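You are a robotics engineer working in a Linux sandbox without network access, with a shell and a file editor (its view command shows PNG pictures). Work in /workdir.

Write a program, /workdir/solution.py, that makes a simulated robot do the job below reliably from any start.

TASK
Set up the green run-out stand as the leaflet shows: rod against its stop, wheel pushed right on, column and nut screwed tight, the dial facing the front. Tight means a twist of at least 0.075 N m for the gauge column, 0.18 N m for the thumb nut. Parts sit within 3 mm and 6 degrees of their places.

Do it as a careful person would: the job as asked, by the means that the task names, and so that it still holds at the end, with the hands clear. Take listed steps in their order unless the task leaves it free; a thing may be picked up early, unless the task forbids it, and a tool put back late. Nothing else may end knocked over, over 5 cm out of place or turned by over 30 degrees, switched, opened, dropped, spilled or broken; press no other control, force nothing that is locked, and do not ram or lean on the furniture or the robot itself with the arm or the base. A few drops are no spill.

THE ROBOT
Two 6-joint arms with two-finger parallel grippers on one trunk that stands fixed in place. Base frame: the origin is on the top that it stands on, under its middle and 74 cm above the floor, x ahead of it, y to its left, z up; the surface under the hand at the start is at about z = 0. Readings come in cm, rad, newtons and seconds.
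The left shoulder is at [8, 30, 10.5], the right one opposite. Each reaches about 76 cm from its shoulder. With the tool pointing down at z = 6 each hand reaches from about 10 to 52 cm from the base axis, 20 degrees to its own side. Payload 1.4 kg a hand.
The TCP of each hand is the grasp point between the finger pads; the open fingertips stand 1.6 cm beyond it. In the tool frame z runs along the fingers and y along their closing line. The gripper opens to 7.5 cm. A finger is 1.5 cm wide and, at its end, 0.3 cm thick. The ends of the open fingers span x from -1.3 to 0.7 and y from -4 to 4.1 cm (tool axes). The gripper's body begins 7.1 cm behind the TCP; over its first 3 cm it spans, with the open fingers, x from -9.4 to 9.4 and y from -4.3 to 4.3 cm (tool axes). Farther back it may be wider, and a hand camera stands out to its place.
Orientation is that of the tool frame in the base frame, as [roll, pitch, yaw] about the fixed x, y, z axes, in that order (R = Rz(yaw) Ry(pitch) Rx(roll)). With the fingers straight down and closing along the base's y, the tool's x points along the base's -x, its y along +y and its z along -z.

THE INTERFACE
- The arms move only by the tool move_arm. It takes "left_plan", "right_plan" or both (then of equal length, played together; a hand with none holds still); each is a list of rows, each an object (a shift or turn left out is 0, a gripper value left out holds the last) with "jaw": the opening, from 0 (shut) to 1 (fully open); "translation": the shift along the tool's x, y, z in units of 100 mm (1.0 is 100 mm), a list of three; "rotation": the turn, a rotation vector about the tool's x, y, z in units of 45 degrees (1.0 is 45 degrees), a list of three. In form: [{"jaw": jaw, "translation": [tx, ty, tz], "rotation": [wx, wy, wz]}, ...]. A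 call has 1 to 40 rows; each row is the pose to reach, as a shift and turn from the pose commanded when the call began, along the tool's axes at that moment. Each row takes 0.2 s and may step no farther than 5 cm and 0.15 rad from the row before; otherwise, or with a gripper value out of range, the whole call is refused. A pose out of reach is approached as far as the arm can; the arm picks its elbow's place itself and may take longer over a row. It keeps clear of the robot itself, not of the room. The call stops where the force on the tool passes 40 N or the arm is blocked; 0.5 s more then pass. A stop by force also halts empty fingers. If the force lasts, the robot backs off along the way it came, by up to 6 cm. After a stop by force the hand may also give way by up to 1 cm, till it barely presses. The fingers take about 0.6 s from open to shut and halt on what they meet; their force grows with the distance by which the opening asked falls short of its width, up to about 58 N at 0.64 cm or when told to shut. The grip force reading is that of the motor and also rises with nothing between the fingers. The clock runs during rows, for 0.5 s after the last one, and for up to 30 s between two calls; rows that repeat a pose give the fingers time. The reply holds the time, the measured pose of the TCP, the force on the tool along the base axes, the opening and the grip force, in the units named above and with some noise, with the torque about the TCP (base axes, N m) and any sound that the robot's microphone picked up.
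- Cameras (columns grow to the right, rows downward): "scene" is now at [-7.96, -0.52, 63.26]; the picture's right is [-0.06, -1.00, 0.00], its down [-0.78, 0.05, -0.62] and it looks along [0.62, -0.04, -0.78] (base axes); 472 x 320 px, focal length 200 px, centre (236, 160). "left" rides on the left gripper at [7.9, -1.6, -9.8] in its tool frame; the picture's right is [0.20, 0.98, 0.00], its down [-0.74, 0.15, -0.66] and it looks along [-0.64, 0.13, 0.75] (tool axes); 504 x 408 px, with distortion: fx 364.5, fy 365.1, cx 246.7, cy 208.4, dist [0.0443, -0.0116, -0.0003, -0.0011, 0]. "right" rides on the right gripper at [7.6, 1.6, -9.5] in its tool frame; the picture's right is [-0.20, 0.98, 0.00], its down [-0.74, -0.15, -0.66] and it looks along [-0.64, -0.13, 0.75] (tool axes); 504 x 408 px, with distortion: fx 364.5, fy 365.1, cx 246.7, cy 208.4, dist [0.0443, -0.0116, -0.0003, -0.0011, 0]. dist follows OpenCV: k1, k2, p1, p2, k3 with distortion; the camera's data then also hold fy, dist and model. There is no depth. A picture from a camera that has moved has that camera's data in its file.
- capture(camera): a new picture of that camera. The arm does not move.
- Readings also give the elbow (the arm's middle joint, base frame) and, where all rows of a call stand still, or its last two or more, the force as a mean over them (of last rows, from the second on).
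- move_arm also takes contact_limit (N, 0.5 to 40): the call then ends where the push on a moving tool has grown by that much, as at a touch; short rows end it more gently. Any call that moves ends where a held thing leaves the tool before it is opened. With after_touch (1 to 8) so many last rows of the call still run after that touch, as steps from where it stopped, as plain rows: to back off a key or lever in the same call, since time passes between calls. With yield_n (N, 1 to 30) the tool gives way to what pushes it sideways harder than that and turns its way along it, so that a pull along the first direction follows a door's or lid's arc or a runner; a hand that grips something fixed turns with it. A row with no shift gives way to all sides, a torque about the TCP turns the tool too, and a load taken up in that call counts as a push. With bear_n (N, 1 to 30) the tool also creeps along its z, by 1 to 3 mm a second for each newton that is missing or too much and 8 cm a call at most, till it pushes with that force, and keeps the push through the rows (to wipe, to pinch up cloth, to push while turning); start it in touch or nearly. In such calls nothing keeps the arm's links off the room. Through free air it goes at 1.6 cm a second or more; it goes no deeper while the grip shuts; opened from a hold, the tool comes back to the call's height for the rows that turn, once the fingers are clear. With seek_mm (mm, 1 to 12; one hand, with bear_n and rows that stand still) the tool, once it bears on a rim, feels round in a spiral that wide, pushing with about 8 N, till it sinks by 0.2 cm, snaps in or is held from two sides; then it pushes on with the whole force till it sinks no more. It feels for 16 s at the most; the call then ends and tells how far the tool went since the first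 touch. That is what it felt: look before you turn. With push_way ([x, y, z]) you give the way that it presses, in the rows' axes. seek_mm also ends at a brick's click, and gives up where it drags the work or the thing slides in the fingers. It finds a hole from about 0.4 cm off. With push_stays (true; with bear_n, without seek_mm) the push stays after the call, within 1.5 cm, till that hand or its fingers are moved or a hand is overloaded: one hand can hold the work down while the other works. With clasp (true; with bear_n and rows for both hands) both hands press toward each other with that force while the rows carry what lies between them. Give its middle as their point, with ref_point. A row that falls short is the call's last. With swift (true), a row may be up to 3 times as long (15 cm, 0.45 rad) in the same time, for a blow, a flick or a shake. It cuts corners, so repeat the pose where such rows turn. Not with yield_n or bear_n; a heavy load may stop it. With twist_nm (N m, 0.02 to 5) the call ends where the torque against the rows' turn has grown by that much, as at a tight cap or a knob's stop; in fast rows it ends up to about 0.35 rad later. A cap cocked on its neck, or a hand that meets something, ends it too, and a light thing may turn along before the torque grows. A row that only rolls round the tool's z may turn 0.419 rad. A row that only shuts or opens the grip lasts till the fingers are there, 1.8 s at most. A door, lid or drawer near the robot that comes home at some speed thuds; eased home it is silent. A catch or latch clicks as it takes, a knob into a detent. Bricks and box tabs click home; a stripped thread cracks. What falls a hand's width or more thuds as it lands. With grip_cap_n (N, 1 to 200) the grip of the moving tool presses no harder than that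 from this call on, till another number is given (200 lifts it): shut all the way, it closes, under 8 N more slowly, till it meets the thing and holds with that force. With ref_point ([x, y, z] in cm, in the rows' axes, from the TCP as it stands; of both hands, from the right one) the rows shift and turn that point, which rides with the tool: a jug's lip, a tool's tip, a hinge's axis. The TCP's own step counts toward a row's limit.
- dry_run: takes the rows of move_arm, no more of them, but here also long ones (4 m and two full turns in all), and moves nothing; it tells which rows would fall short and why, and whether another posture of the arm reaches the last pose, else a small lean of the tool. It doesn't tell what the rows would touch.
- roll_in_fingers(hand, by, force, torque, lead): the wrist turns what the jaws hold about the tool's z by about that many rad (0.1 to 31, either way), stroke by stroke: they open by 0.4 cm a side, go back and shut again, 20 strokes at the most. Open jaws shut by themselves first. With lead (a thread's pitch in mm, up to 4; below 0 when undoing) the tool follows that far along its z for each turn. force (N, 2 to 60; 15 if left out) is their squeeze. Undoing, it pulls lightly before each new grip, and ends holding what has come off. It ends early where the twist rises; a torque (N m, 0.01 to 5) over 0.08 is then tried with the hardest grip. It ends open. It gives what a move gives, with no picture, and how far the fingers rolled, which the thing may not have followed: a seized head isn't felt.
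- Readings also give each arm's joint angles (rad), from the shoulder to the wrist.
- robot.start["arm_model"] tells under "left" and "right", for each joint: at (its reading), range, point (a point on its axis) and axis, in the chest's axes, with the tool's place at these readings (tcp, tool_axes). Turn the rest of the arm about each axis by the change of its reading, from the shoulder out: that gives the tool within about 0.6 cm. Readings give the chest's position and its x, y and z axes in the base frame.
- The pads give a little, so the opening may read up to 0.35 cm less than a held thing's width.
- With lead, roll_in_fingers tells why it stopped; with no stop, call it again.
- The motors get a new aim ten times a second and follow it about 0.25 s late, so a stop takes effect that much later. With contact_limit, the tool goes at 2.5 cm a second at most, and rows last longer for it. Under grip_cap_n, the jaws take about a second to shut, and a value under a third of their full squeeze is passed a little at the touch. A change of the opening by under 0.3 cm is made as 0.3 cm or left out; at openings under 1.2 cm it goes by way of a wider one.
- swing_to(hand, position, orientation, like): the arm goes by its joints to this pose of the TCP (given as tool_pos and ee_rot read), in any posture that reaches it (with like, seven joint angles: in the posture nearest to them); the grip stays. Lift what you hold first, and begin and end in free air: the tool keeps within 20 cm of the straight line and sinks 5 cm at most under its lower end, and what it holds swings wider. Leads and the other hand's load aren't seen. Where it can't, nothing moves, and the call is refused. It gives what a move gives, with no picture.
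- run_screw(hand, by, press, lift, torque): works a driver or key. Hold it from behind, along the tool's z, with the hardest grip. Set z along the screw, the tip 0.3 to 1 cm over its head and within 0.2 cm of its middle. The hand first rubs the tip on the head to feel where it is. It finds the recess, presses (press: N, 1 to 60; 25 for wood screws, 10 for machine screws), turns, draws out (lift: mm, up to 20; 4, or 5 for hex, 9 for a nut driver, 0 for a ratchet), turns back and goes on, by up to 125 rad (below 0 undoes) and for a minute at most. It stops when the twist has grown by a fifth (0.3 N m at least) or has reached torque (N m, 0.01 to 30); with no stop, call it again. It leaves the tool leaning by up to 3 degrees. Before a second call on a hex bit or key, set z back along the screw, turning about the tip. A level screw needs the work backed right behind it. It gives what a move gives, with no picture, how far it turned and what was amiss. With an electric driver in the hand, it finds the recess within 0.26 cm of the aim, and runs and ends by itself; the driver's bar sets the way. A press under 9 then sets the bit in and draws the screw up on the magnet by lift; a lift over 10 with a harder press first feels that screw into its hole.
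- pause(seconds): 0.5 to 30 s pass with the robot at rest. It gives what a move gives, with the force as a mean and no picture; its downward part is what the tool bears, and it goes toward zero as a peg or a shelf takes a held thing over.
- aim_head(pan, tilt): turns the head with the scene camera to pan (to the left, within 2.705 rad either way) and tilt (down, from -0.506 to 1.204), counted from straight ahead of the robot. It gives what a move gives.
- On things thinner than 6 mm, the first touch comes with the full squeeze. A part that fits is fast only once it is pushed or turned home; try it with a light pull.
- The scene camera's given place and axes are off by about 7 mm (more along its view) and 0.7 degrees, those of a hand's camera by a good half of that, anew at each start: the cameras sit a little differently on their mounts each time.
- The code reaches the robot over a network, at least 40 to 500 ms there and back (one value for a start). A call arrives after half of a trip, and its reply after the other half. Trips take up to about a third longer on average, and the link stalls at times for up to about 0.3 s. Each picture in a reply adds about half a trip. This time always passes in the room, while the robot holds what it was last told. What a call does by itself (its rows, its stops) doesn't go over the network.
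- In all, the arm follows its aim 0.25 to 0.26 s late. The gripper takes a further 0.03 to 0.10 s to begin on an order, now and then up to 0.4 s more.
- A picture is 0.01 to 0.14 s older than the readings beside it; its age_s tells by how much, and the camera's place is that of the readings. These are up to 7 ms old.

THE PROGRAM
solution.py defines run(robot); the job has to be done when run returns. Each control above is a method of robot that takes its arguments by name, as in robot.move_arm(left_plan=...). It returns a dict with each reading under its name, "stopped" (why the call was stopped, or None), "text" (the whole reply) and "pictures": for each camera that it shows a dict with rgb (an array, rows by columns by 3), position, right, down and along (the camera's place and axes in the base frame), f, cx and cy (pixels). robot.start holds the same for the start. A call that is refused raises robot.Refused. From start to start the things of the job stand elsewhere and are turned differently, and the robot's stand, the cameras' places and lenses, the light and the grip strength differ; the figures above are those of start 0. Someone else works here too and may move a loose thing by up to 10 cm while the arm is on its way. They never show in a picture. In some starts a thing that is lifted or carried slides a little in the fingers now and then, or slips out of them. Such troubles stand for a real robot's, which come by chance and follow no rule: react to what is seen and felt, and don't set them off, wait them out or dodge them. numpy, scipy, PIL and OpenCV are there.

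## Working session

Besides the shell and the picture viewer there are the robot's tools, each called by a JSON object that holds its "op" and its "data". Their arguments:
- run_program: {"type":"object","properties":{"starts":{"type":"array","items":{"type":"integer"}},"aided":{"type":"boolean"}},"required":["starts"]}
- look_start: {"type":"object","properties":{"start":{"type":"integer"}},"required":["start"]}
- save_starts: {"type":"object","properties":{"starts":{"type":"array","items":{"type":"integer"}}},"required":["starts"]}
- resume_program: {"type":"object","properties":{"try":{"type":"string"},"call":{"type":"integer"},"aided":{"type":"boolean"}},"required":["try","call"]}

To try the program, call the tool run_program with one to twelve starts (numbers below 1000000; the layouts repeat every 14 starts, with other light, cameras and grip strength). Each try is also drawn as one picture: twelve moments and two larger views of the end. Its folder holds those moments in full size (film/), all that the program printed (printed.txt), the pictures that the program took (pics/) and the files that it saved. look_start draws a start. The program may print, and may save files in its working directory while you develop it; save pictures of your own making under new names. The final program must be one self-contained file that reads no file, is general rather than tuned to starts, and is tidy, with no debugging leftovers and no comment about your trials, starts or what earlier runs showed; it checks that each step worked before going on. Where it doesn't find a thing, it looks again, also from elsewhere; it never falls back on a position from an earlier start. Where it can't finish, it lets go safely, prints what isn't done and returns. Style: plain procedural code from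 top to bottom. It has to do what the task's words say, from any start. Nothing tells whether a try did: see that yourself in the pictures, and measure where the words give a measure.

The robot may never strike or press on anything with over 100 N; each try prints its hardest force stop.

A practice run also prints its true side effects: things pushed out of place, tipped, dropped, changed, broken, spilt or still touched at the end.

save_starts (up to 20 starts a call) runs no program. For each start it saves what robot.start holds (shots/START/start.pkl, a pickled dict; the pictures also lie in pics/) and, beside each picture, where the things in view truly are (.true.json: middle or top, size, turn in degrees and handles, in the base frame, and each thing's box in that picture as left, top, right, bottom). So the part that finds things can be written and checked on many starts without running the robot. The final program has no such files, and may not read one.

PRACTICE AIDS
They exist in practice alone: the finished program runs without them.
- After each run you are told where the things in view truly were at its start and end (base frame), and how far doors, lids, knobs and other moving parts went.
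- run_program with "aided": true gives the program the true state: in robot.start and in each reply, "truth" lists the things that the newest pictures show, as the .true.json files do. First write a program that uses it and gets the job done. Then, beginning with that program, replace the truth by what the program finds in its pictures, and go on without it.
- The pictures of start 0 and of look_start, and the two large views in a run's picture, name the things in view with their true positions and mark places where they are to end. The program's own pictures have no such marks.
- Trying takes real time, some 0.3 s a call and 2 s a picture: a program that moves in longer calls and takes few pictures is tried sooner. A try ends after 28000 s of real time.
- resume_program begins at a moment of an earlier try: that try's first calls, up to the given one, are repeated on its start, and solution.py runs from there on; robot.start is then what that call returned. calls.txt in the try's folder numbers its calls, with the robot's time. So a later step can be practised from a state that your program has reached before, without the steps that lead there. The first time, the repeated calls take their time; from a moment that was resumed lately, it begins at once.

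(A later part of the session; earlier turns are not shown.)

```bash
cd /workdir && cat src/s8a*.py src/s9*.py
```

```text
# ---------------------------------------------------------------- planning grips
# A grip is the pose of a part in the tool's frame.

SPINS = turn(Z, around(24))
CORNERS = [(0.59, 0, 1.6), (-0.45, 0, 1.6), (-9.4, 0, -5.2), (10.7, 0, -8.6)]  # of the fingers and the camera
SPARE, STAND_OFF = 1.4, 4.5  # how much wider than a part the fingers open, and from how far they close in


def part(name, pinches, alike, seat, depth, on="stand", screwed=0.0):
    """How a part is handled.

    A pinch is a point, the axis along which the fingers close on it, the width there and a cost. The poses
    in alike make no difference. The part sinks by depth onto its seat, a pose in the frame of what it sits on.
    """
    grips, widths, costs = [], [], []
    for point, axis, width, cost in pinches:
        across = np.eye(3)[abs(axis).argmin()]
        centre = frame(np.array([np.cross(axis, across), axis, across]).T, point)
        for flip in (SAME, turn(Z, np.pi))[:1 if len(alike) >= len(SPINS) else 2]:
            for x, z, shallow in ((0, 1.3, 1.1), (-0.05, 1.15, 0.7), (-0.1, 0.95, 0.4), (-0.2, 0.55, 0.15), (-0.3, -0.1, 0)):
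                grips += list(at(x, 0, z) @ turn(Y, around(36)) @ flip @ inv(centre))
                widths += [width] * 36
                costs += [cost + shallow] * 36
    grips, widths, costs = np.array(grips), np.array(widths), np.array(costs)
    palm = np.r_[LINK_BALLS[6], LINK_BALLS[6] @ MIRROR]
    fingers = gaps(KIND[name]["form"], apply(inv(grips), finger_balls(widths)), FINGER_BALLS[:, 3]).min(1)
    free = (fingers > -0.1) & (gaps(KIND[name]["form"], apply(inv(grips), palm[:, :3]), palm[:, 3]).min(1) > 0.5)
    return {"grips": grips[free], "widths": widths[free], "costs": costs[free], "alike": np.array(alike),
            "seat": seat, "depth": depth, "on": on, "screwed": screwed}


def either_end(height):
    return np.r_[SPINS, SPINS @ at(0, 0, height) @ FLIP]


VEE_PINCHES = [((0, 0, 2), Y, 2.6, 0), ((0, 0, 2.4), X, 5.6, 0.4)]
PART = {name: part(name, *details) for name, details in {
    "vee": (VEE_PINCHES, SPINS[::12], at(0, 7, PLATE), 0.92),
    "second vee": (VEE_PINCHES, SPINS[::12], at(0, -7, PLATE), 0.92),
    "stop": ([((0, 0, 3.2), Y, 1.58, 0), ((0, 0, 4.2), Y, 1.58, 0.2)], SPINS, at(0, 13.35, 2.23), 1.5),
    "rod": ([((0, 0, z), Y, 1.2, abs(z - 11.3) / 2) for z in (11.3, 10, 12.6)], SPINS, at(0, 12.6, 5.85) @ UPRIGHT, 1.6),
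    "wheel": ([((0, 0, 0), Y, 4, 0)], either_end(0), at(0, 0, 22.37), 2.5, "rod"),
    "column": ([((0, 0, z), Y, 1.2, z / 20) for z in (3.2, 4.6, 5.6, 6.4, 7.2)] + [((0, 0, 1.1), Y, 2.6, 0.2)],
               SPINS, at(7, 0, PLATE), 1.22, "stand", 0.075),
    "sleeve": ([((0, 0, 2.5), Y, 2.56, 0), ((0, 0, 3.9), Y, 2.56, 0.1), ((0, 0, 1.1), Y, 2.56, 0.1)],
               either_end(5), at(7, 0, 4.4), 8.0),
    "arm": ([((x, 0, 0.7), Y, 2.2, abs(x + 1) / 4) for x in (-1, -3.2, 1.5)] + [((-1.5, 0, 0.7), Z, 1.4, 0)],
            [SAME, at(0, 0, 1.4) @ FLIP], at(7, 0, 9.4), 3.0),
    "nut": ([((0, 0, 0.8), Y, 2.8, 0), ((0, 0, 0.8), Z, 1.6, 0)], either_end(1.6), at(7, 0, 10.8), 1.6, "stand", 0.18),
    "dial": ([((0, 0, 0), apply(turn(X, angle), Y), 5.25, abs(angle) / 2) for angle in (-0.9, -0.68, -0.4, 0, 0.4, 0.68, 0.9)]
             + [((0, y, z), X, 2, 0.1) for y, z in ((0, 0.8), (1.2, 0), (-1.2, 0))]
             + [((0, 0, -4), apply(turn(Z, angle), Y), 0.78, 4) for angle in (-1.3, -0.26, 0, 0.26, 1.3, 1.57)],
             [SAME], at(-7, 0, 4.6), 4.3, "arm"),
}.items()}
DONE, TIGHT = [], []  # the parts that are in place, and those that have been screwed tight


def goal_of(name):
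    """Where a part belongs, and the direction from which it goes there."""
    pose = WHERE[PART[name]["on"]] @ PART[name]["seat"]
    if name == "dial":
        pose = at(pose[0, 3], pose[1, 3], PART["arm"]["seat"][2, 3] + PART[name]["seat"][2, 3])
    return pose, pose[:3, 2] if name == "wheel" else Z


def options(hand, name, poses, lift, costs, grips=None, without=(), most=500):
    """Add to the costs of grips that of holding a part at the best of some poses; gives the tool's poses too.

    The hand has to come and go along its fingers, and to move with the part by lift.
    A grip that is given, being already made, may use up some of the margins.
    """
    slack = 0.2 if grips else 0
    grips, widths = grips or (PART[name]["grips"], PART[name]["widths"])
    openings = np.minimum(widths + SPARE, OPEN)
    costs = np.reshape(costs, (len(grips), -1)) + np.zeros(len(poses))
    grip, pose = np.nonzero(np.isfinite(costs))
    tools = poses[pose] @ inv(grips)[grip]
    lowest = apply(tools, CORNERS)[..., 2] - abs(tools[:, 2, 1:2]) * (openings[grip, None] / 2 + (0.3, 0.3, 2.4, 0))
    keep = (lowest.min(1) + slack > 0.05) & (tools[:, 2, 2] < 0.3 + slack)
    grip, pose, tools, free, postures = grip[keep], pose[keep], tools[keep], np.ones(keep.sum()), np.zeros((keep.sum(), 0, 6))
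    for up, back in ((0, 0), (1, 0), (0, 1), (0.5, 0), (0, 0.5)):
        q = joints_for(hand, at(*up * lift) @ tools @ at(0, 0, -back * STAND_OFF))
        free = np.minimum(free, leeway(hand, q) + slack / 5)
        postures = np.concatenate([postures, q[:, None]], 1)
        grip, pose, tools, postures, free = (each[free > 0.04] for each in (grip, pose, tools, postures, free))
    cost = costs[grip, pose] + 0.1 / free + 1.2 * (1 + tools[:, 2, 2]) + (length(tools[:, :2, 3] - ARM[hand]["base"][:2, 3]) / 58) ** 4
    best = np.argsort(cost + RANDOM.uniform(0, 3, len(cost)))[:most]
    room, bodies = np.full(len(best), 3.0), furniture((name, *without))
    for stage, jaws in ((0, openings), (0, widths), (1, widths), (2, openings), (3, widths), (4, openings)):
        if len(best):
            room = np.minimum(room, clearance(hand, postures[best, stage], jaws[grip[best]], bodies, shun="foot") + slack)
            best, room = best[room > 0.08], room[room > 0.08]
    cost[best] += 0.3 / (room + 0.1)
    best = best[np.argsort(-cost[best])]
    totals, chosen = np.full(len(grips), np.inf), np.tile(SAME, (len(grips), 1, 1))
    totals[grip[best]], chosen[grip[best]] = cost[best], tools[best]
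    return totals, chosen


def spins(hand, name, tools, widths, without):
    """How far the tool can turn round a part's seat from each of some poses, clockwise and back."""
    goal = goal_of(name)[0]
    turned = goal @ SPINS @ inv(goal) @ tools[:, None]
    free = leeway(hand, joints_for(hand, turned)) > 0.04
    if free.any():
        fingers = apply(turned[free], finger_balls(widths + 1)[np.nonzero(free)[0]])
        free[free] = gaps(furniture((name, *without)), fingers, FINGER_BALLS[:, 3], 0.5).min(1) > 0.05
    return np.array([-np.cumprod(free[:, :0:-1], 1).sum(1), np.cumprod(free[:, 1:], 1).sum(1)]) * 2 * np.pi / len(SPINS)


def seat_options(hand, name, costs, grips=None, without=()):
    """The options for putting a part in its place. The dial may go in turned, and screws want room to turn."""
    goal, way = goal_of(name)
    lift = way * (PART[name]["depth"] + 1.5)
    if name == "dial":
        turned = abs(untwist(SPINS)[:, 5])
        return options(hand, name, goal @ SPINS, lift, costs[:, None] + 0.6 * (turned + (turned > 0)), grips, without, 1200)
    totals, tools = options(hand, name, goal @ PART[name]["alike"], lift, costs, grips, without)
    if PART[name]["screwed"]:
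        some, widths = np.isfinite(totals), grips[1] if grips else PART[name]["widths"]
        least, most = spins(hand, name, tools[some], widths[some], without)
        totals[some] += 12 * (1 + tools[some, 2, 2]) + 4 / (most - least + 0.25) - 2
    return totals, tools


def swivel_costs(hand, costs, tools):
    """Add to the costs of grips on the dial in its hole for what they would leave it off the front."""
    some, wanted = np.isfinite(costs), to_front()[:, None]
    left = abs(wanted - np.clip(wanted, *spins(hand, "dial", tools[some], PART["dial"]["widths"][some], ()))).min(0)
    costs[some] += 3 * left
    return costs


def to_front():
    """The turns that would make the dial face the front, the shortest first."""
    return untwist(inv(WHERE["dial"]) @ goal_of("dial")[0])[5] + 2 * np.pi * np.array([0, -1, 1])


STEADY = {"vee": (0, 1), "second vee": (0, 1), "stop": (1,), "rod": (0,), "wheel": (1,), "column": (0, 0, 1), "sleeve": (0,),
          "arm": (0, 1), "nut": (0,), "dial": (0, 0, 1, 1, 2, 3)}  # the rests in which a part may be left
LIFT = 2.3 * Z
PITCH = 0.125


def free_places(name, count):
    """Poses in which a part can be put down for a while, well away from all else and mostly between the arms."""
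    thing, middle = KIND[name], (ARM["left"]["base"] + ARM["right"]["base"])[:2, 3] / 2
    spots = np.r_[RANDOM.uniform((8, -18), (26, 18), (4 * count, 2)), RANDOM.uniform((8, -45), (40, 45), (6 * count, 2))]
    rests = np.array(thing["rests"])[RANDOM.choice(STEADY[name], len(spots))]
    poses = at(*(middle + RANDOM.permutation(spots)).T) @ turn(Z, RANDOM.uniform(0, 2 * np.pi, len(spots))) @ rests
    points = thing["hull"][::len(thing["hull"]) // 30 + 1]
    room = gaps(furniture((name,)), apply(poses, points), 0, 4.5).min(1)
    poses = poses[np.argsort(-room, kind="stable")[:min(count, (room > 3).sum())]]
    if name == "column":
        ledges = at(*grid([6.5, 9], [-13, -10.5, 10.5, 13], [PLATE]).T)
        poses = np.r_[poses, ledges[gaps(furniture((name, "stand")), apply(ledges, points), 0).min(1) > 2]]
    return poses


def rested(name, pose, play=0.0):
    """A pose set level in the rest that it is near; if it is about on the table, within play of that."""
    middle = KIND[name]["middle"]
    for rest in KIND[name]["rests"]:
        offset = pose @ inv(rest)
        level = turn(Z, np.arctan2(offset[1, 0], offset[0, 0])) @ rest
        shift = apply(pose, middle) - apply(level, middle)
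        if offset[2, 2] > np.cos(0.07):
            return at(*shift[:2], np.clip(shift[2], -play, play) if shift[2] < 0.45 else shift[2]) @ level
    return pose


def likest(name, pose, other):
    """Of the poses that make no difference to a part, the one nearest to another."""
    poses = pose @ PART[name]["alike"]
    pose = poses[length(untwist(inv(poses) @ other)[:, 3:]).argmin()]
    return pose @ turn(Z, untwist(inv(pose) @ other)[5] * (len(poses) >= len(SPINS)))


def spun(name, pose, other):
    """The same, but the dial may be turned in its hole too."""
    return pose @ turn(Z, untwist(inv(pose) @ other)[5]) if name == "dial" else likest(name, pose, other)


def misfit(name, pose, other):
    """By how many cm and rad two poses of a part differ."""
    pose = likest(name, pose, other)
    middle = KIND[name]["hull"].mean(0)
    return length(apply(pose, middle) - apply(other, middle)), length(untwist(inv(pose) @ other)[3:])


def engaged(name):
    """Whether a part is on its pin, in its hole or on its thread, however far."""
    if PART[name]["on"] not in ["stand"] + DONE:
        return False
    goal, way = goal_of(name)
    pose = spun(name, WHERE[name], goal)
    height = (pose - goal)[:3, 3] @ way
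    return (length((pose - goal)[:3, 3] - height * way) < 0.45 and -0.6 < height < PART[name]["depth"] - 0.4
            and length(untwist(inv(goal) @ pose)[3:]) < 0.12)


def pick_options(hand, name, without=()):
    poses = rested(name, WHERE[name]) @ PART[name]["alike"]
    return options(hand, name, poses, LIFT * (not engaged(name)), PART[name]["costs"], without=without, most=1200)


def cheapest(hand, costs, tools, place=None, extra=0):
    best = costs.argmin()
    return {"cost": costs[best] + extra, "hand": hand, "grip": best, "tool": tools[best], "place": place}


def plan(name, aside=False, without=()):
    """The cheapest way to move a part on: its cost, the hand, the grip, the tool's pose and a place on the table.

    Without a place the part goes straight to its seat; else it is put down there to be gripped anew.
    """
    costs, alike = PART[name]["costs"], PART[name]["alike"]
    picks = {hand: pick_options(hand, name, without) for hand in SIDE}
    if name == "dial" and engaged(name):
        return min((cheapest(hand, swivel_costs(hand, *picks[hand]), picks[hand][1]) for hand in SIDE), key=lambda each: each["cost"])
    plans = [cheapest(hand, seat_options(hand, name, totals, without=without)[0], tools, extra=np.inf if aside else 0)
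             for hand, (totals, tools) in picks.items()]
    if min(each["cost"] for each in plans) > 5.5 and not engaged(name):
        seats = {hand: seat_options(hand, name, costs, without=without)[0] for hand in SIDE}
        for place in free_places(name, 24):
            after = min(options(hand, name, place @ alike, LIFT, seats[hand], None, without, 40)[0].min() for hand in SIDE)
            plans += [cheapest(hand, options(hand, name, place @ alike, 2 * Z, totals, None, without, 40)[0], tools, place,
                               min(after, 12 + length(place[:2, 3]) / 10) + 1 + 6 * (name == "dial" and abs(place[2, 0]) < 0.5)) for hand, (totals, tools) in picks.items()]
    return min(plans, key=lambda each: each["cost"])


# ---------------------------------------------------------------- the job

def survey():
    """Calibrate the arms and find everything on the table."""
    shots = find_stand()
    for hand in SIDE:
        learn_arm(hand, shots)
        sweep(hand, shots, table_points(), 10)
        park(hand)
    for attempt in range(2):
        for name in FIXTURES + ("vee", "second vee", "stop", "wheel", "rod", "sleeve", "nut", "dial", "arm", "column"):
            if name not in WHERE:
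                score, pose = detect(name, shots)
                DEV.say("found", name, score, pose is not None and untwist(pose))  #dev
                if score > 0.55 * KIND[name]["sure"]:
                    WHERE[name] = pose
        if "leaflet" in WHERE:
            WHERE.pop("unknown", None)
        if attempt or all(name in WHERE for name in FIXTURES + tuple(PART)):
            break
        more = []
        for hand in SIDE:
            sweep(hand, more, table_points(), 10)
            park(hand)
        shots += more
    DEV.keep("survey", shots=shots)  #dev


def loose(but):
    return [name for name in PART if name in WHERE and name not in DONE and name != but]


def touches(name, poses, other, margin):
    """Whether a part at any of some poses comes within a margin of another thing."""
    return gaps(solids(KIND[other]["form"], WHERE[other]), apply(poses, KIND[name]["hull"]), 0).min() < margin


def lying_on(name):
    """The loose parts that a part would run into if it were lifted."""
    lifted = at(0, 0, np.linspace(1, LIFT[2], 6)) @ WHERE[name]
    return [other for other in loose(name) if touches(name, lifted, other, 0)
            and marks(other)[:, 2].mean() > marks(name)[:, 2].mean()]


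def in_the_way(name):
    """The loose parts that lie on the stand, or where a part has to pass to its seat."""
    goal, way = goal_of(name)
    passing = at(*np.outer(np.linspace(0, PART[name]["depth"] + 2, 5), way).T) @ goal
    return [other for other in loose(name) if touches(name, passing, other, 1)
            or (touches(other, WHERE[other], "stand", 0.3) and marks(other)[:, 2].mean() > PLATE)]


def shut_in(name):
    """Whether a loose part can be taken now, but not once the parts before it are in place."""
    now, order = dict(WHERE), list(PART)
    for earlier in order[:order.index(name)]:
        WHERE[earlier] = goal_of(earlier)[0]
    later = min(pick_options(hand, name, order[order.index(name):])[0].min() for hand in SIDE)
    WHERE.clear()
    WHERE.update(now)
    return later == np.inf and min(pick_options(hand, name, order)[0].min() for hand in SIDE) < np.inf


def in_place(name):
    """Whether a part was last seen in its place; the wheel's is on a rod that is against the stop."""
    goal = PART["rod"]["seat"] @ PART[name]["seat"] if name == "wheel" else goal_of(name)[0]
    shift, angle = misfit(name, WHERE[name], goal)
    DEV.say("in place?", name, shift, angle)  #dev
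    return shift < 0.24 and angle < 0.08 and (name in TIGHT or not PART[name]["screwed"])


def move(name, aside=False, waiting=()):
    """Bring a part to its place, or just aside, after whatever hinders that; the waiting parts stay."""
    for attempt in range(9):
        try:
            look(name)
            if not aside and in_place(name):
                return
            hindering = lying_on(name) + ([] if aside else in_the_way(name))
            step = plan(name, aside)
            DEV.say("plan", name, aside, hindering, step["cost"], step["hand"], untwist(step["tool"]), step["place"] is not None and untwist(step["place"]))  #dev
            if step["cost"] == np.inf and not hindering:
                hindering = [other for other in loose(name) if touches(name, WHERE[name], other, 2.9)
                             and plan(name, aside, (other,))["cost"] < np.inf]
            hindering = [other for other in hindering if other not in waiting]
            if hindering:
                move(hindering[0], True, (name, *waiting))
                continue
            if step["cost"] == np.inf:
                raise Trouble(f"no hand can get at the {name}")
            pick(name, step)
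            if step["place"] is not None:
                put_down(step["hand"], name, step["place"])
                if aside:
                    return
                continue
            insert(step["hand"], name)
            if PART[name]["screwed"]:
                screw(step["hand"], name)
            if name == "dial":
                swivel(step["hand"])
            release(step["hand"])
        except Trouble as trouble:
            print(f"Trying again: {trouble}.")
            DEV.say("trouble", trouble)  #dev
            for hand in SIDE:
                let_go(hand)
    raise Trouble(f"the {name} could not be moved where it should go")


def assemble():
    for name in PART:
        if name in WHERE and name not in DONE and shut_in(name):
            move(name, True)
    for name in PART:
        if name not in DONE:
            move(name)
            DONE.append(name)
            DEV.keep(name)  #dev


def run(robot):
    robot = DEV.start(robot, globals())  #dev
    begin(robot)
    try:
        survey()
        assemble()
        print("The stand is set up.")
    except Trouble as trouble:
        print(f"Stopped, as {trouble}. Not done: {', '.join(name for name in PART if name not in DONE)}.")
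    for hand in SIDE:
        try:
            let_go(hand)
            park(hand)
        except Trouble as trouble:
            print(f"The {hand} arm stays where it is, as {trouble}.")
```

```bash
cd /workdir && cat src/s8b*.py; cat build.py; ls dev tmp runs
```

```text
# ---------------------------------------------------------------- looking at parts

CAMERA_SPREAD = np.array([0.3, 0.3, 0.3, 0.006, 0.006, 0.006])  # how far a camera may be from where the joints put it


def marks(name, pose=None):
    """A few points on a thing."""
    hull = KIND[name]["hull"]
    return apply(WHERE[name] if pose is None else pose, hull[::len(hull) // 40 + 1])


def insight(shot, name):
    """The share of a part that a shot shows, and the information that it gives on its pose against the stand."""
    bodies, seen, centre = screens(shot, (name,)), inv(shot["camera"]), at(*marks(name).mean(0))
    noise = np.eye(6) / 100
    for each, known in ((name, 0.001), ("stand", 4)):
        points, pixels, normals = outline(shot, KIND[each]["form"], seen @ WHERE[each], bodies)
        moved = project(shot, apply(seen @ centre @ twist(1e-4 * np.eye(6)) @ inv(centre) @ WHERE[each], points))
        rows = ((moved - pixels) * normals).sum(2) / 1e-4 * CAMERA_SPREAD[:, None]
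        noise = noise + np.linalg.inv(rows @ rows.T / 9 + known * np.eye(6))
    return in_sight(shot, marks(name), bodies).mean(), np.linalg.inv(noise)


def face(hand, name, shots, near, steep=0.5, lowest=11.5):
    """Take a camera to where it adds most to what some shots tell of a part; whether it got there."""
    set_errors(hand, ARM[hand]["errors"])
    known, offers = np.eye(6) / 4 + sum(insight(shot, name)[1] for shot in shots), []
    near += 5 * (name == "rod")
    for far, askew in ((9, 0), (22, 0.2), (36, 0.4)):
        for q in viewpoints(hand, marks(name).mean(0), near, near + far, steep, lowest, OPEN, askew):
            share, information = insight(pretend(hand, q, ARM[hand]["shot"], OPEN), name)
            if share > 0.25:
                worth = np.linalg.slogdet(known + information)[1] / 2 + 3 * share
                offers.append((worth - 0.12 * length(q - ARM[hand]["q"]), q))
        if len(offers) > 40:
            break
    return any(travel(hand, q, jaw=OPEN) for _, q in sorted(offers, key=lambda offer: -offer[0])[:5])


def anchor(shot, without=()):
    """Fix a shot's camera on the stand and the parts in place, as far as they show, and trim the arm to it."""
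    seen = inv(shot["camera"])
    terms = [(shot, KIND[name]["form"], lambda x, pose=seen @ WHERE[name]: inv(twist(x)) @ pose, screens(shot, (name,)))
             for name in ["stand"] + DONE if name not in without]
    steps = np.r_[np.zeros((1, 6)), RANDOM.normal(0, 1, (700, 6)) * CAMERA_SPREAD]
    scores, counts = zip(*[agreement(shot, form, place(steps), bodies, 2) for _, form, place, bodies in terms])
    start = steps[(np.dot(counts, scores) - 0.3 * length(steps / CAMERA_SPREAD) ** 2).argmax()]
    x, _, good, counts = fit(terms, CAMERA_SPREAD / 2, (5, 4, 3, 2), start)
    DEV.say("anchor", shot["hand"], x, good, counts)  #dev
    if good.sum() > max(40, 0.55 * counts.sum()):
        shot["camera"] = shot["camera"] @ twist(x)
        ARM[shot["hand"]]["foot"] = shot["camera"] @ seen @ ARM[shot["hand"]]["foot"]
    return shot


def close_shots(name, near):
    """Two shots of the place where a thing was last seen, by the nearer hand if it can."""
    shots = []
    for hand in sorted(SIDE, key=lambda hand: length(ARM[hand]["base"][:3, 3] - marks(name).mean(0))):
        if len(shots) < 2:
            park(OTHER[hand])
        while len(shots) < 2 and face(hand, name, shots, near):
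            shots.append(anchor(snap(hand), (name,)))
    return shots


def look(name):
    """Find a part anew: where it was, else round there, else anywhere on the table."""
    enough = 0.72 * KIND[name]["sure"]
    for reach in (14, 25, 100, 100, 100):
        shots, score, pose, middle = [], 0, None, (0, 0)
        if name in WHERE:
            shots, middle = close_shots(name, 19), marks(name).mean(0)[:2]
            score, pose = identify(name, shots, [rested(name, WHERE[name], 0.2)])
            DEV.say("look", name, score, untwist(pose), misfit(name, pose, WHERE[name]))  #dev
            if score > enough + 0.12:
                WHERE[name] = pose
                return
            shots += close_shots(name, 33) if reach > 14 else []
        if reach > 25 or name not in WHERE:
            reach = 100
            for hand in SIDE:
                park(OTHER[hand])
                sweep(hand, shots, table_points(), 12)
        other, found = detect(name, shots, middle, reach)
        DEV.say("search", name, reach, other)  #dev
        if score > max(enough, other - 0.03):
            WHERE[name] = pose
            return
        if other > 0.8 * enough:
            WHERE[name] = found
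    raise Trouble(f"the {name} is nowhere to be seen")


def measure(hand):
    """Find how a part sits in the fingers, with the other camera too if that watches; gives its likeness."""
    arm, name = ARM[hand], ARM[hand]["holds"]
    shots = [anchor(snap(each)) for each in [hand] + [OTHER[hand]] * arm["watched"]]
    views = [(shot, screens(shot, (name,))) for shot in shots]
    sight = turn(Y, -0.68)  # its z runs along the hand camera's view, which tells little of depth
    held, grips = tool(hand) @ sight, [inv(sight) @ arm["grip"]] * 2
    spread = np.array([0.2, 0.05, 0.2, 0.01, 0.05, 0.01]) * (1 if arm["watched"] else np.array([1, 1, 0.08, 1, 0.15, 1]))
    for size, blur in ((2.5, 2), (0.8, 1)):
        steps = RANDOM.normal(0, size, (600, 6)) * spread * RANDOM.uniform(0, 1.3, (600, 1))
        steps[0] = 0
        grips[1] = twist(steps[match(name, views, held @ twist(steps) @ grips[1], blur).argmax()]) @ grips[1]
    found = []
    for grip, doubt in zip(grips, (0, 0.04)):
        terms = [(shot, KIND[name]["form"], lambda x, seen=inv(shot["camera"]) @ held: seen @ twist(x) @ grip, bodies)
                 for shot, bodies in views]
        x, _, good, counts = fit(terms, spread, (4, 3, 2, 2))
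        found.append((match(name, views, (held @ twist(x) @ grip)[None], 0)[0] - doubt, sight @ twist(x) @ grip))
        DEV.say("measure", name, found[-1][0], untwist(found[-1][1] @ inv(arm["grip"])), good, counts)  #dev
    score, arm["grip"] = max(found, key=lambda each: each[0])
    WHERE[name] = tool(hand) @ arm["grip"]
    DEV.say("held", name, untwist(WHERE[name]))  #dev
    return score


# ---------------------------------------------------------------- picking up and putting down

def reach(hand, poses, jaw=None):
    """Take the tool to the first of some poses, with the other arm out of the way of them all."""
    set_errors(hand, ARM[hand]["errors"])
    ARM[hand]["booked"] = list(joints_for(hand, np.array(poses)))
    park(OTHER[hand])
    if not travel(hand, ARM[hand]["booked"][0], jaw):
        raise Trouble(f"the {hand} arm finds no free way")


def shut(hand, name):
    """Shut the fingers and check that they hold the part."""
    arm = ARM[hand]
    set_jaw(hand, 0)
    DEV.say("gripped", name, arm["opening"], arm["width"])  #dev
    if abs(arm["opening"] - arm["width"] + 0.15) > 0.4:
        raise Trouble(f"the fingers did not close on the {name}")
    arm["holds"] = name


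def pick(name, step):
    """Take a part as planned and lift it, unless it is already on its pin."""
    hand, grip, width = step["hand"], PART[name]["grips"][step["grip"]], PART[name]["widths"][step["grip"]]
    arm, pose, lift = ARM[hand], step["tool"], not engaged(name)
    reach(hand, [pose @ at(0, 0, -STAND_OFF), pose], min(width + SPARE, OPEN))
    shot = anchor(snap(hand), (name,))
    views, seen = [(shot, screens(shot, (name,)))], rested(name, WHERE[name], 0.2)
    if in_sight(shot, marks(name), views[0][1]).mean() > 0.2:
        seen = refine(name, views, seen, 0.2, level=True)
        score, (shift, angle) = match(name, views, seen[None], 0)[0], misfit(name, seen, WHERE[name])
        DEV.say("stand-off", name, score, shift, angle, untwist(seen))  #dev
        if score < 0.55 * KIND[name]["sure"] or shift > 0.9 or angle > 0.2:
            raise Trouble(f"the {name} is not where it was")
    WHERE[name] = likest(name, seen, pose @ grip)
    pose = WHERE[name] @ inv(grip)
    arm.update(width=width, source=WHERE[name], close=True, watched=False)
    settle(hand, pose @ at(0, 0, -2.8), 0.15)
    settle(hand, pose, 0.1, 0.7)
    shut(hand, name)
    arm["grip"] = twist(untwist(inv(tool(hand)) @ pose) * (1, 0, 1, 0, 1, 0)) @ grip
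    WHERE[name] = tool(hand) @ arm["grip"]
    if lift:
        settle(hand, at(*LIFT) @ pose, 0.6, 0.7)


def release(hand):
    """Open the fingers and draw them back."""
    arm = ARM[hand]
    pose = tool(hand)
    drive(hand, list(np.linspace(arm["aim"], arm["q"], 6)[1:]), pressing=True)
    arm["holds"] = None
    set_jaw(hand, min(arm["width"] + SPARE, OPEN))
    arm["aim"] = arm["q"]
    arm.update(booked=[], close=False)
    glide(hand, pose @ at(0, 0, -STAND_OFF), 0.7)


def held(hand):
    return ARM[hand]["grip"][None], np.array([ARM[hand]["width"]])


def hover(hand, name):
    """Hold a part just off its seat and measure it there with both cameras; gives its pose when seated."""
    arm, (goal, way) = ARM[hand], goal_of(name)
    if engaged(name):
        goal = spun(name, goal, WHERE[name])
    else:
        costs, (pose,) = seat_options(hand, name, np.zeros(1), held(hand))
        if costs[0] == np.inf:
            raise Trouble(f"the {name} cannot be put in place as it is held")
        goal = spun(name, goal, pose @ arm["grip"])
        reach(hand, [at(*way * (PART[name]["depth"] + 1.5)) @ pose, pose, pose @ at(0, 0, -STAND_OFF)])
    shots = [pretend(hand, arm["q"], arm["shot"])]
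    arm["watched"] = face(OTHER[hand], name, shots, 17, 0.25, 7)
    if measure(hand) < 0.5 * KIND[name]["sure"]:
        raise Trouble(f"the {name} has shifted in the fingers")
    return goal


def height_of(hand, goal, way):
    return (WHERE[ARM[hand]["holds"]] - goal)[:3, 3] @ way


def lower(hand, goal, way, depth):
    """Lower a held part on its way to a goal till it is stopped; gives the height at which that is.

    While the part is more than depth from the goal, what the joints lag is made up for.
    """
    arm = ARM[hand]
    seated, bias, waits = goal @ inv(arm["grip"]), np.zeros(6), 3
    asked = height = height_of(hand, goal, way)
    while asked > -0.7 and height - asked < 0.7:
        astray = length((WHERE[arm["holds"]] - goal)[:3, 3] - way * height)
        step = np.clip(abs(height - depth) / 2, 0.35, 1)
        if depth + 0.1 < height < depth + 0.55 and astray > 0.07 and waits:
            step, waits = 0.03, waits - 1
        heights = np.linspace(asked, asked - step, 4)[1:]
        drive(hand, list(joints_for(hand, at(*np.outer(heights, way).T) @ seated) + bias), pressing=True)
        asked, height = heights[-1], height_of(hand, goal, way)
        DEV.say("lower", asked, height, WHERE[arm["holds"]][:3, 3] - goal[:3, 3], untwist(WHERE[arm["holds"]] @ inv(goal))[3:])  #dev
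        if height > depth + 0.1:
            bias += 0.6 * (joints_for(hand, at(*way * height) @ seated) - arm["q"])
    return height


def press(hand, goal, way, least):
    """Push a held part home, keeping it straight, with more and more force but at least some; gives its height."""
    arm, bias, force = ARM[hand], np.zeros(6), 0
    height = height_of(hand, goal, way)
    while force < least or (height > 0.1 and force < 30):
        force += 1.5 + force / 6
        q = joints_for(hand, at(*way * height) @ goal @ inv(arm["grip"]))
        bias += 0.5 * (q - arm["q"])
        aim = q + bias + strain(hand, q, WHERE[arm["holds"]][:3, 3], -way * force)
        lag = untwist(inv(tool(hand)) @ tool_at(hand, aim))
        if length(lag[:3]) > 6.5 or length(lag[3:]) > 0.27:
            break
        if drive(hand, list(np.linspace(arm["aim"], aim, 4)[1:]), pressing=True)["stopped"]:
            break
        height = height_of(hand, goal, way)
        DEV.say("press", force, height, WHERE[arm["holds"]][:3, 3] - goal[:3, 3], untwist(WHERE[arm["holds"]] @ inv(goal))[3:], bias)  #dev
    return height


def insert(hand, name):
    """Put a held part on its seat, or on its thread. The rod is laid down short of its stop and then pushed."""
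    arm, way, depth = ARM[hand], goal_of(name)[1], PART[name]["depth"]
    seat = hover(hand, name)
    goal = at(0, -0.55) @ seat if name == "rod" else seat
    for attempt in range(5):
        if attempt or not engaged(name):
            settle(hand, at(*way * (depth + 1.2)) @ goal @ inv(arm["grip"]), 0.15)
        if attempt:
            measure(hand)
        height = lower(hand, goal, way, depth)
        DEV.say("inserted", name, attempt, height)  #dev
        if height < depth - 0.4 and PART[name]["screwed"]:
            return
        if height < depth - 0.15 and not PART[name]["screwed"]:
            height = press(hand, goal, way, 7 if name == "wheel" else 0)
        if height < 0.2:
            if name == "rod":
                press(hand, seat, -Y, 2)
            return
    glide(hand, at(*way * (depth + 2)) @ goal @ inv(arm["grip"]), 0.7)
    raise Trouble(f"the {name} does not go in")


def turning(hand, pose, angles):
    """The joint angles that turn a held part from a pose about the upright through its origin."""
    centre = at(*pose[:3, 3])
    return joints_for(hand, centre @ turn(Z, angles) @ inv(centre) @ pose @ inv(ARM[hand]["grip"]))


def stroke(hand, pose):
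    """Clear the other arm away; gives how far a held part can then be turned from a pose, clockwise and back."""
    arm, angles = ARM[hand], np.arange(-100, 101) * 0.05
    postures = turning(hand, pose, angles)
    free = leeway(hand, postures) > 0.05
    arm["booked"] = list(postures[free][::10])
    park(OTHER[hand])
    free &= clearance(hand, postures, arm["width"] + 1, furniture((arm["holds"],))) > 0.05
    free[1:] &= abs(np.diff(postures, axis=0)).max(1) < 0.15
    return angles[100 - np.cumprod(free[99::-1]).sum()], angles[100 + np.cumprod(free[101:]).sum()]


def swivel(hand):
    """Turn the dial in its hole towards the front, as far as this grip allows."""
    pose, wanted = spun("dial", goal_of("dial")[0], WHERE["dial"]), to_front()
    if abs(wanted[0]) > 0.02:
        possible = np.clip(wanted, *stroke(hand, pose))
        angle = possible[abs(wanted - possible).argmin()]
        DEV.say("swivel", wanted, angle)  #dev
        drive(hand, list(np.linspace(ARM[hand]["aim"], ARM[hand]["q"], 4)[1:]))
        drive(hand, turning(hand, pose, np.linspace(0, angle, int(abs(angle) / 0.08) + 2)[1:]), pressing=True)


def screw(hand, name):
    """Turn a held part that rests on its thread clockwise, stroke by stroke, till it stays hard to turn."""
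    arm, goal = ARM[hand], likest(name, goal_of(name)[0], WHERE[name])
    height = height_of(hand, goal, Z)
    last, first = stroke(hand, at(0, 0, height) @ goal)
    DEV.say("stroke", first, last)  #dev
    if first - last < 0.6:
        raise Trouble(f"there is no room to turn the {name}")
    angle, turned, hard, twists, axis = 0, 0, 0, [0.08] * 3, inv(tool(hand)) @ goal
    while hard < 2:
        pose = at(0, 0, height) @ goal
        if angle - last < 0.1:
            back = turning(hand, pose, np.linspace(angle, first, 12))
            drive(hand, back[[0, 0]], pressing=True)
            arm["holds"] = None
            set_jaw(hand, arm["width"] + 1)
            arm["aim"] = arm["q"]
            drive(hand, back[1:])
            settle(hand, tool_at(hand, back[-1]), 0.12)
            shut(hand, name)
            angle, axis = first, inv(tool(hand)) @ goal
        step = min(0.15 if hard else max(0.3, 1.5 * height), angle - last)
        path = turning(hand, pose, np.linspace(angle, angle - step, 4)[1:])
        drive(hand, path + strain(hand, path[-1], pose[:3, 3], -2 * Z), pressing=True)
        angle, turned, height = angle - step, turned + step, max(height - step * PITCH / (2 * np.pi), 0)
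        lag = untwist(tool(hand) @ inv(tool_at(hand, path[-1])))[5]
        twists.append((2 * STIFFNESS[5] * lag + arm["torque"][2]) / 3)
        grown, astray = twists[-1] - np.median(twists), length((tool(hand) @ axis - goal)[:2, 3])
        hard = hard + 1 if grown > 0.05 + 0.9 * PART[name]["screwed"] else 0
        DEV.say("turn", turned, angle, "twist", twists[-1], grown, lag, arm["torque"][2], "astray", astray, height, arm["opening"], [DEV.S["truth"].get(name, {}).get(k) for k in ("yaw", "foot_top_z")])  #dev
        if astray > 0.6 and max(twists[-4:]) - np.median(twists) > PART[name]["screwed"]:
            break  # it rolls in the fingers, so it is as tight as they can make it
        if astray > 0.6 or turned > 60:
            raise Trouble(f"the {name} does not get tight")
    TIGHT.append(name)


def put_down(hand, name, place):
    """Leave a held part on the table."""
    arm = ARM[hand]
    costs, tools = options(hand, name, place @ PART[name]["alike"], 2 * Z, np.zeros(1), held(hand))
    if costs[0] == np.inf:
        raise Trouble(f"the {name} cannot be put down as it is held")
    goal = tools[0] @ arm["grip"]
    reach(hand, [at(0, 0, 2) @ tools[0], tools[0]])
    measure(hand)
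    settle(hand, at(0, 0, 1.5) @ goal @ inv(arm["grip"]), 0.2)
    lower(hand, goal, Z, 0.3)
    release(hand)


def let_go(hand):
    """Free a hand after trouble. What it holds is left on its pin, on a free spot or where it came from."""
    arm, name = ARM[hand], ARM[hand]["holds"]
    for place in [*free_places(name, 24), arm["source"]] if name and not engaged(name) else []:
        try:
            if arm["holds"]:
                put_down(hand, name, place)
        except Trouble as trouble:
            DEV.say("let go", trouble)  #dev
            continue
    if arm["close"]:
        release(hand)
    arm["booked"] = []
import glob,sys,re
files=sorted(glob.glob('/workdir/src/s*.py'))
for a in sys.argv[1:]:
    if a.endswith('.py'): files.append(a)
src=''.join(open(f).read() for f in files)
if 'final' in sys.argv:
    src=''.join(l for l in src.splitlines(True) if not l.rstrip().endswith('#dev'))
    assert 'DEV' not in src
else:
    src=src.replace('import cv2\n','import sys; sys.path.insert(0,"/workdir/dev"); import devtools as DEV\nimport cv2\n',1)
out='/workdir/lib.py' if 'lib' in sys.argv else '/workdir/solution.py'
open(out,'w').write(src); compile(src,'solution.py','exec'); print(len(src.splitlines()),'lines')
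if 'lib' not in sys.argv and 'final' not in sys.argv: open('/workdir/lib.py','w').write(src)
dev:
__pycache__
ba.py
data.py
det.py
devtools.py
err3.py
err4.py
err5.py
errmodel.py
errmodel2.py
fingba.py
fk1.py
fk2.py
fk3.py
fk4.py
fv.py
harness.py
kin.py
main_close.py
main_r.py
main_x1.py
main_x2.py
main_x3.py
main_x4.py
main_x5.py
main_x6.py
main_x7.py
main_x8.py
main_x9.py
ms.py
msv.py
nutv.py
parts0.py
pl.py
standba.py
state.py
trackall.py
truestand.py
vis.py

runs:
002_start1
003_start0
004_start0
004_start6
005_start12
005_start7
006_start0
006_start1
006_start11
006_start6
006_start8
007_start0
008_start0
008_start12
008_start4
009_start0
009_start1
009_start2
009_start3
010_start4
010_start5
010_start6
010_start7
010_start8
011_start10
011_start11
011_start12
011_start13
011_start9
012_start0
013_start0
014_start0
015_start0
016_start0
017_start0
018_start0
019_start0
020_start0
021_start0
022_start0
023_start0
024_start0
025_start0
026_start0
027_start0
028_start0
029_start0
030_start0
031_start0
032_start1
032_start2
032_start3
032_start4
032_start5

tmp:
B.pkl
a.png
b.png
ba_arm.png
ba_board.png
ba_column.png
ba_cradle.png
ba_dial.png
ba_nut.png
ba_rod.png
ba_sleeve.png
ba_stop.png
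ba_vee.png
ba_wheel.png
cal.pkl
cl.py
crop.py
det0.pkl
det1.pkl
det10.pkl
det11.pkl
det12.pkl
det13.pkl
det2.pkl
det3.pkl
det4.pkl
det5.pkl
det6.pkl
det7.pkl
det8.pkl
det9.pkl
dv.py
fing.pkl
fing.py
fing2.py
fk_032_start1.pkl
fk_032_start2.pkl
fk_032_start3.pkl
fk_032_start4.pkl
fk_032_start5.pkl
fo.py
fp_032_start1.pkl
fp_032_start2.pkl
fp_032_start3.pkl
fp_032_start4.pkl
fp_032_start5.pkl
leaf.py
leaf0.png
leaf1.png
lg.sh
m0.png
m1.png
m2.png
m3.png
mm.py
mont.py
o1
o2
ov.py
ov.sh
p.py
p1.txt
p2.txt
resume.txt
sh.py
sm.py
src_032
stand.pkl
sub.py
t.py
t1.py
t2.py
```

```bash
cd /workdir && cat dev/devtools.py dev/state.py dev/ms.py dev/msv.py dev/nutv.py dev/main_r.py tmp/sub.py tmp/ov.sh tmp/lg.sh tmp/sh.py
```

```text
import sys, os, pickle, time, numpy as np, cv2
np.set_printoptions(precision=3,suppress=True,linewidth=200)
G={}; S=dict(calls=0,t=0,pics=0,truth={},log=None)
SHORT={'dowelled vee block':'vee','end stop':'stop','test rod':'rod','turning wheel':'wheel','height sleeve':'sleeve','gauge arm':'arm','dial gauge':'dial','gauge column':'column','thumb nut':'nut','cradle board':'cradle','gauge board':'board','leaflet':'leaflet'}
def base(ARM):
    l,r=(ARM[h]['foot'][:3,3] for h in ('left','right')); y=l-r; y[2]=0; y/=np.linalg.norm(y); x=np.cross(y,[0,0,1]); B=np.eye(4); B[:3,0]=x; B[:3,1]=y; B[:2,3]=((l+r)/2-6*x)[:2]; return B
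def true_box(t,B):
    a=np.radians(t['yaw']); M=np.eye(4); M[:2,:2]=[[np.cos(a),-np.sin(a)],[np.sin(a),np.cos(a)]]; M[:3,3]=t['centre']; return B@M
def say(*a):
    print(f"[{S['calls']} {S['t']:.0f}s cpu{time.process_time():.0f}]",*[round(float(x),3) if isinstance(x,(float,np.floating)) else x for x in a],file=S['log'] or sys.stdout,flush=True)
class Proxy:
    def __init__(s,r): s._r=r; s.start=r.start; s.Refused=r.Refused; note(r.start)
    def __getattr__(s,k):
        f=getattr(s._r,k)
        def call(**kw):
            r=f(**kw); S['calls']+=1; note(r); return r
        return call
def note(r):
    S['t']=r.get('time',S['t']); S['reply']={k:v for k,v in r.items() if k!='pictures'}
    vees=[]
    for t in r.get('truth') or []:
        k=SHORT.get(t['name'],t['name'])
        if k=='vee': vees.append(t)
        else: S['truth'][k]=t
    d=lambda t,k: np.linalg.norm(np.subtract(t['centre'],S['truth'][k]['centre'])) if k in S['truth'] else 8
    if len(vees)==2: S['truth']['vee'],S['truth']['vee2']=vees
    elif vees: S['truth'][min(('vee','vee2'),key=lambda k:d(vees[0],k))]=vees[0]
    if r.get('truth'): S['now']=r['truth']
def start(robot,g):
    G.update(g); S['log']=open('log.txt','w'); return Proxy(robot)
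def shot(s):
    S['pics']+=1; s['n']=S['calls']; s['truth']=S.get('now')
    os.makedirs('shots',exist_ok=True)
    pickle.dump(({k:v for k,v in s.items() if k!='images'},dict(G['WHERE']),slim(),list(G.get('DONE',[]))),open(f"shots/{S['calls']:04d}.pkl",'wb'))
def slim(): return {h:{k:v for k,v in a.items() if k not in('views','shot')} for h,a in G['ARM'].items()}
def moved(h,path,r):
    A=G['ARM'][h]; t=G['tool'](h); m=G['untwist'](G['inv'](t)@G['tool_at'](h,path[-1])); extra=[l for l in r['text'].split('\n') if not l.startswith(('time','left_','right_','chest','head','left joints','right joints'))]
    say(' mv',h[0],len(path),t[:3,3].round(2),'lag',(t[:3,:3]@m[:3]).round(2),(t[:3,:3]@m[3:]),'F',A['force'],'T',A['torque'],'w',A['opening'],r[h+'_gripper_force'],r['stopped'] or '',*extra)
def keep(tag,**kw):
    for s in kw.get('shots',[]): s['images']={}
    for a in G['ARM'].values():
        if 'shot' in a: a['shot']['images']={}
    pickle.dump(dict(kw,DONE=G.get('DONE'),TIGHT=G.get('TIGHT'),ARM=G['ARM'],WHERE=G['WHERE'],calls=S['calls'],truth=S['truth']),open(tag+'.pkl','wb')); say('kept',tag)

def load(path):
    D=pickle.load(open('/workdir/runs/'+path+'.pkl','rb')); G['ARM'].update(D['ARM']); [a.setdefault('booked',[]) for a in G['ARM'].values()]; [G['set_errors'](h,a['errors']) for h,a in G['ARM'].items()]; G['WHERE'].clear(); G['WHERE'].update(D['WHERE']); S['calls']=D['calls']; G['DONE'][:]=D.get('DONE') or []; G['TIGHT'][:]=D.get('TIGHT') or []; [a.setdefault('close',bool(a['holds'])) for a in G['ARM'].values()]; [G['ARM'][s['hand']].setdefault('shot',s) for s in D.get('shots',[])]; S['truth']=dict(D['truth'],**S['truth']); return D
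import sys,pickle,glob,numpy as np
sys.path.insert(0,'/workdir'); sys.path.insert(0,'/workdir/dev'); import lib as S, devtools as DEV
from lib import *
DEV.G.update(vars(S))
def rundir(r): return glob.glob(f'/workdir/runs/{r}*')[0]
def state(r,n,done=None):
    """restore the state at a shot; gives the shot with its camera from the joints"""
    d=pickle.load(open(f'{rundir(r)}/shots/{n:04d}.pkl','rb')); s,W,A=d[:3]; s['images']={}; ARM.update(A); WHERE.clear(); WHERE.update(W)
    for a in ARM.values(): a['shot']=s; a.setdefault('views',[])
    DONE[:]=d[3] if len(d)>3 else list(PART)[:done or 0]
    return s
# offline test of measure on all logged events
from state import *
import re,os,importlib
STANDAT={0:(30,-3.5),1:(30,6.5),2:(25,11.5),3:(30,-3.5),4:(30,-23.5),5:(30,11.5)}
def boxmid(n):
    p=KIND[n]['hull']; return (p.min(0)+p.max(0))/2
log=[]; DEV.say=lambda *a:log.append(a)
def events(r):
    L=open(rundir(r)+'/log.txt').read().split('\n'); return sorted({(int(l[1:].split()[0]),re.search(r'\] held ([a-z ]+) \[',l)[1]) for l in L if '] held ' in l})
def replay(r,n,name):
    d=rundir(r); s=state(r,n); h=[h for h in ARM if ARM[h]['holds']][0]; shots={s['hand']:s}
    if s['hand']!=h: shots[h]=state(r,n-1)
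    S.snap=lambda hand:shots[hand]; log.clear(); before=WHERE[name].copy(); score=measure(h); return score,before,s,list(shots.values())
if __name__=='__main__':
  for r in sys.argv[1:]:
    for n,name in events(r):
        score,before,s,shots=replay(r,n,name); p=apply(WHERE[name],boxmid(name))
        T=[np.array(t['centre'])-(*STANDAT[int(r.split('start')[1])%14],0) for t in s['truth'] if DEV.SHORT.get(t['name'])==name.split()[-1]]; T=sorted(T,key=lambda t:length(t-p))
        print(r[-1],n,name.ljust(10),len(shots),round(score,2),'moved',np.round(misfit(name,before,WHERE[name]),2),'err',(p-T[0]).round(2) if T else None,[(round(float(a[2]),2),round(float(length(a[3][:3])),2)) for a in log if a[0]=='measure'])
from ms import *
import cv2
if '032' in sys.argv[1]: S.FLEX[:]=0
ims=[]
for a in sys.argv[1:]:
    r,n,name=a.split(','); score,before,s,shots=replay(r,int(n),name); print(a,score,[x for x in log if x[0]=='measure'])
    for v in shots:
        sc=2.2; im=cv2.resize(v['rgb'][:,:,::-1],None,fx=sc,fy=sc,interpolation=cv2.INTER_CUBIC)
        for M,c in ((before,(255,120,0)),(WHERE[name],(0,0,255))):
            for p in outline(v,KIND[name]['form'],inv(v['camera'])@M,screens(v,(name,)))[1]: cv2.circle(im,tuple(int(x) for x in ((p+.5)*sc-.5)*8),9,c,-1,cv2.LINE_AA,3)
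        u=project(v,apply(inv(v['camera']),marks(name).mean(0)))*sc; ims.append(cv2.getRectSubPix(im,(380,380),tuple(np.clip(u,190,(504*sc-190,408*sc-190)).round()+.5))[::-1,::-1])
while len(ims)%4: ims.append(ims[0]*0)
cv2.imwrite('/workdir/tmp/a.png',np.vstack([np.hstack(ims[i:i+4]) for i in range(0,len(ims),4)]))
from state import *
import cv2,os
name=sys.argv[1]; half=float(sys.argv[2]); C=[]
for r in sys.argv[3:]:
    d=rundir(r)
    for f in sorted(glob.glob(d+'/shots/*.pkl')):
        s=state(r,int(os.path.basename(f)[:4]))
        if name not in WHERE: continue
        p=marks(name).mean(0); w=s['camera'][:3,3]-p
        if length(w)<30 and in_sight(s,marks(name),screens(s,(name,))).mean()>.6: C.append((unit(w)[2]+length(w)/100,f,s,p))
C.sort(key=lambda c:c[0]); ims=[]
for _,f,s,p in C[:15]:
    l=apply(inv(s['camera']),p); u=project(s,l); up=project(s,apply(inv(s['camera']),p+Z*.1))-u; sc=150/(half*s['f']/length(l))
    M=cv2.getRotationMatrix2D(tuple(u),np.degrees(np.arctan2(up[0],-up[1])),sc); M[:,2]+=150-u
    im=cv2.warpAffine(s['rgb'][:,:,::-1],M,(300,300),flags=cv2.INTER_CUBIC); cv2.putText(im,f[-23:-15]+f[-8:-4],(3,14),0,.5,(0,0,255)); ims.append(im)
while len(ims)%5: ims.append(ims[0]*0)
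cv2.imwrite('/workdir/tmp/a.png',np.vstack([np.hstack(ims[i:i+5]) for i in range(0,len(ims),5)]))

def run(robot):
    robot = DEV.start(robot, globals()); LINK['robot'] = robot
    DEV.load(open('/workdir/tmp/resume.txt').read().strip())
    try:
        assemble()
        print("The stand is set up.")
    except Trouble as trouble:
        print(trouble)
    for hand in SIDE:
        let_go(hand); park(hand)
def sub(f,a,b,n=1):
    import glob
    f=glob.glob('/workdir/src/'+f+'*')[0] if not f.endswith('.py') else f
    s=open(f).read(); assert s.count(a)>=1,(f,a); assert n==0 or s.count(a)==1,('many',f,a); open(f,'w').write(s.replace(a,b))
#!/bin/bash
W=${W:-150} /workdir/tmp/lg.sh $1 ${2:-0} ${3:-9999} ' mv \|candidate\|match\|\] stand \|calibrated\|sweep\|anchor\|\] lower\|\] turn\|\] measure\|\] press\|in place?\|kept\|let go\|mount\|spot' | tail -n +5 | uniq
#!/bin/bash
# lg.sh run from to [keep-pattern]
f=$(ls -d /workdir/runs/$1* | head -1); tail -4 $f/printed.txt
awk -v a=${2:-0} -v b=${3:-99999} '{n=substr($1,2)+0} n>=a && n<=b' $f/log.txt | grep -v "${4:- mv \|candidate\|match\|\] stand \|calibrated\|sweep\|anchor}" | sed 's/np.float64//g; s/\(\.[0-9][0-9][0-9]\)[0-9]*/\1/g; s/ cpu[0-9]*//; s/  */ /g' | cut -c1-${W:-170}
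import sys,pickle,cv2,numpy as np,glob,os
# sh.py run scale cols [-o] [-c x0,y0,x1,y1] n...   (-o: overlay known things)
sys.path.insert(0,'/workdir'); import lib as S
a=sys.argv[1:]; run=a.pop(0); sc=float(a.pop(0)); cols=int(a.pop(0)); ov='-o' in a; a=[x for x in a if x!='-o']; cr=None
if '-c' in a: i=a.index('-c'); cr=a[i+1]; del a[i:i+2]
d=glob.glob(f'/workdir/runs/{run}*')[0]; ns=sorted(int(os.path.basename(f)[:4]) for f in glob.glob(d+'/shots/*.pkl')); L=[]
for x in a:
    if '-' in x: lo,hi=map(int,x.split('-')); L+=[n for n in ns if lo<=n<=hi]
    else: L.append(int(x))
ims=[]
for n in L:
    s,W,A=pickle.load(open(f'{d}/shots/{n:04d}.pkl','rb'))[:3]; s['images']={}; S.ARM.update(A); S.WHERE.clear(); S.WHERE.update(W)
    im=cv2.resize(s['rgb'][:,:,::-1],None,fx=sc,fy=sc,interpolation=cv2.INTER_CUBIC if sc>=1 else cv2.INTER_AREA)
    if ov:
        for k,M in W.items():
            for p in S.outline(s,S.KIND[k]['form'],S.inv(s['camera'])@M,S.screens(s,(k,)))[1]: cv2.circle(im,tuple(int(x) for x in ((p+.5)*sc-.5)*8),4,(0,0,255),-1,cv2.LINE_AA,3)
    im=im[::-1,::-1].copy()
    if cr and cr[0].isdigit(): x0,y0,x1,y1=(int(int(v)*sc) for v in cr.split(',')); im=im[y0:y1,x0:x1].copy()
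    elif cr:
        k,half=cr.split(','); half=int(int(half)*sc); u,v=S.project(s,S.apply(S.inv(s['camera'])@W[k],S.KIND[k]['middle'])); im=cv2.getRectSubPix(im,(2*half,2*half),(round((503-u)*sc)+.5,round((407-v)*sc)+.5))
    cv2.putText(im,f"{n}{s['hand'][0]}",(3,14),0,0.5,(0,0,255),1); ims.append(im)
while len(ims)%cols: ims.append(ims[0]*0)
cv2.imwrite('/workdir/tmp/a.png',np.vstack([np.hstack(ims[i:i+cols]) for i in range(0,len(ims),cols)])); print(L)
```

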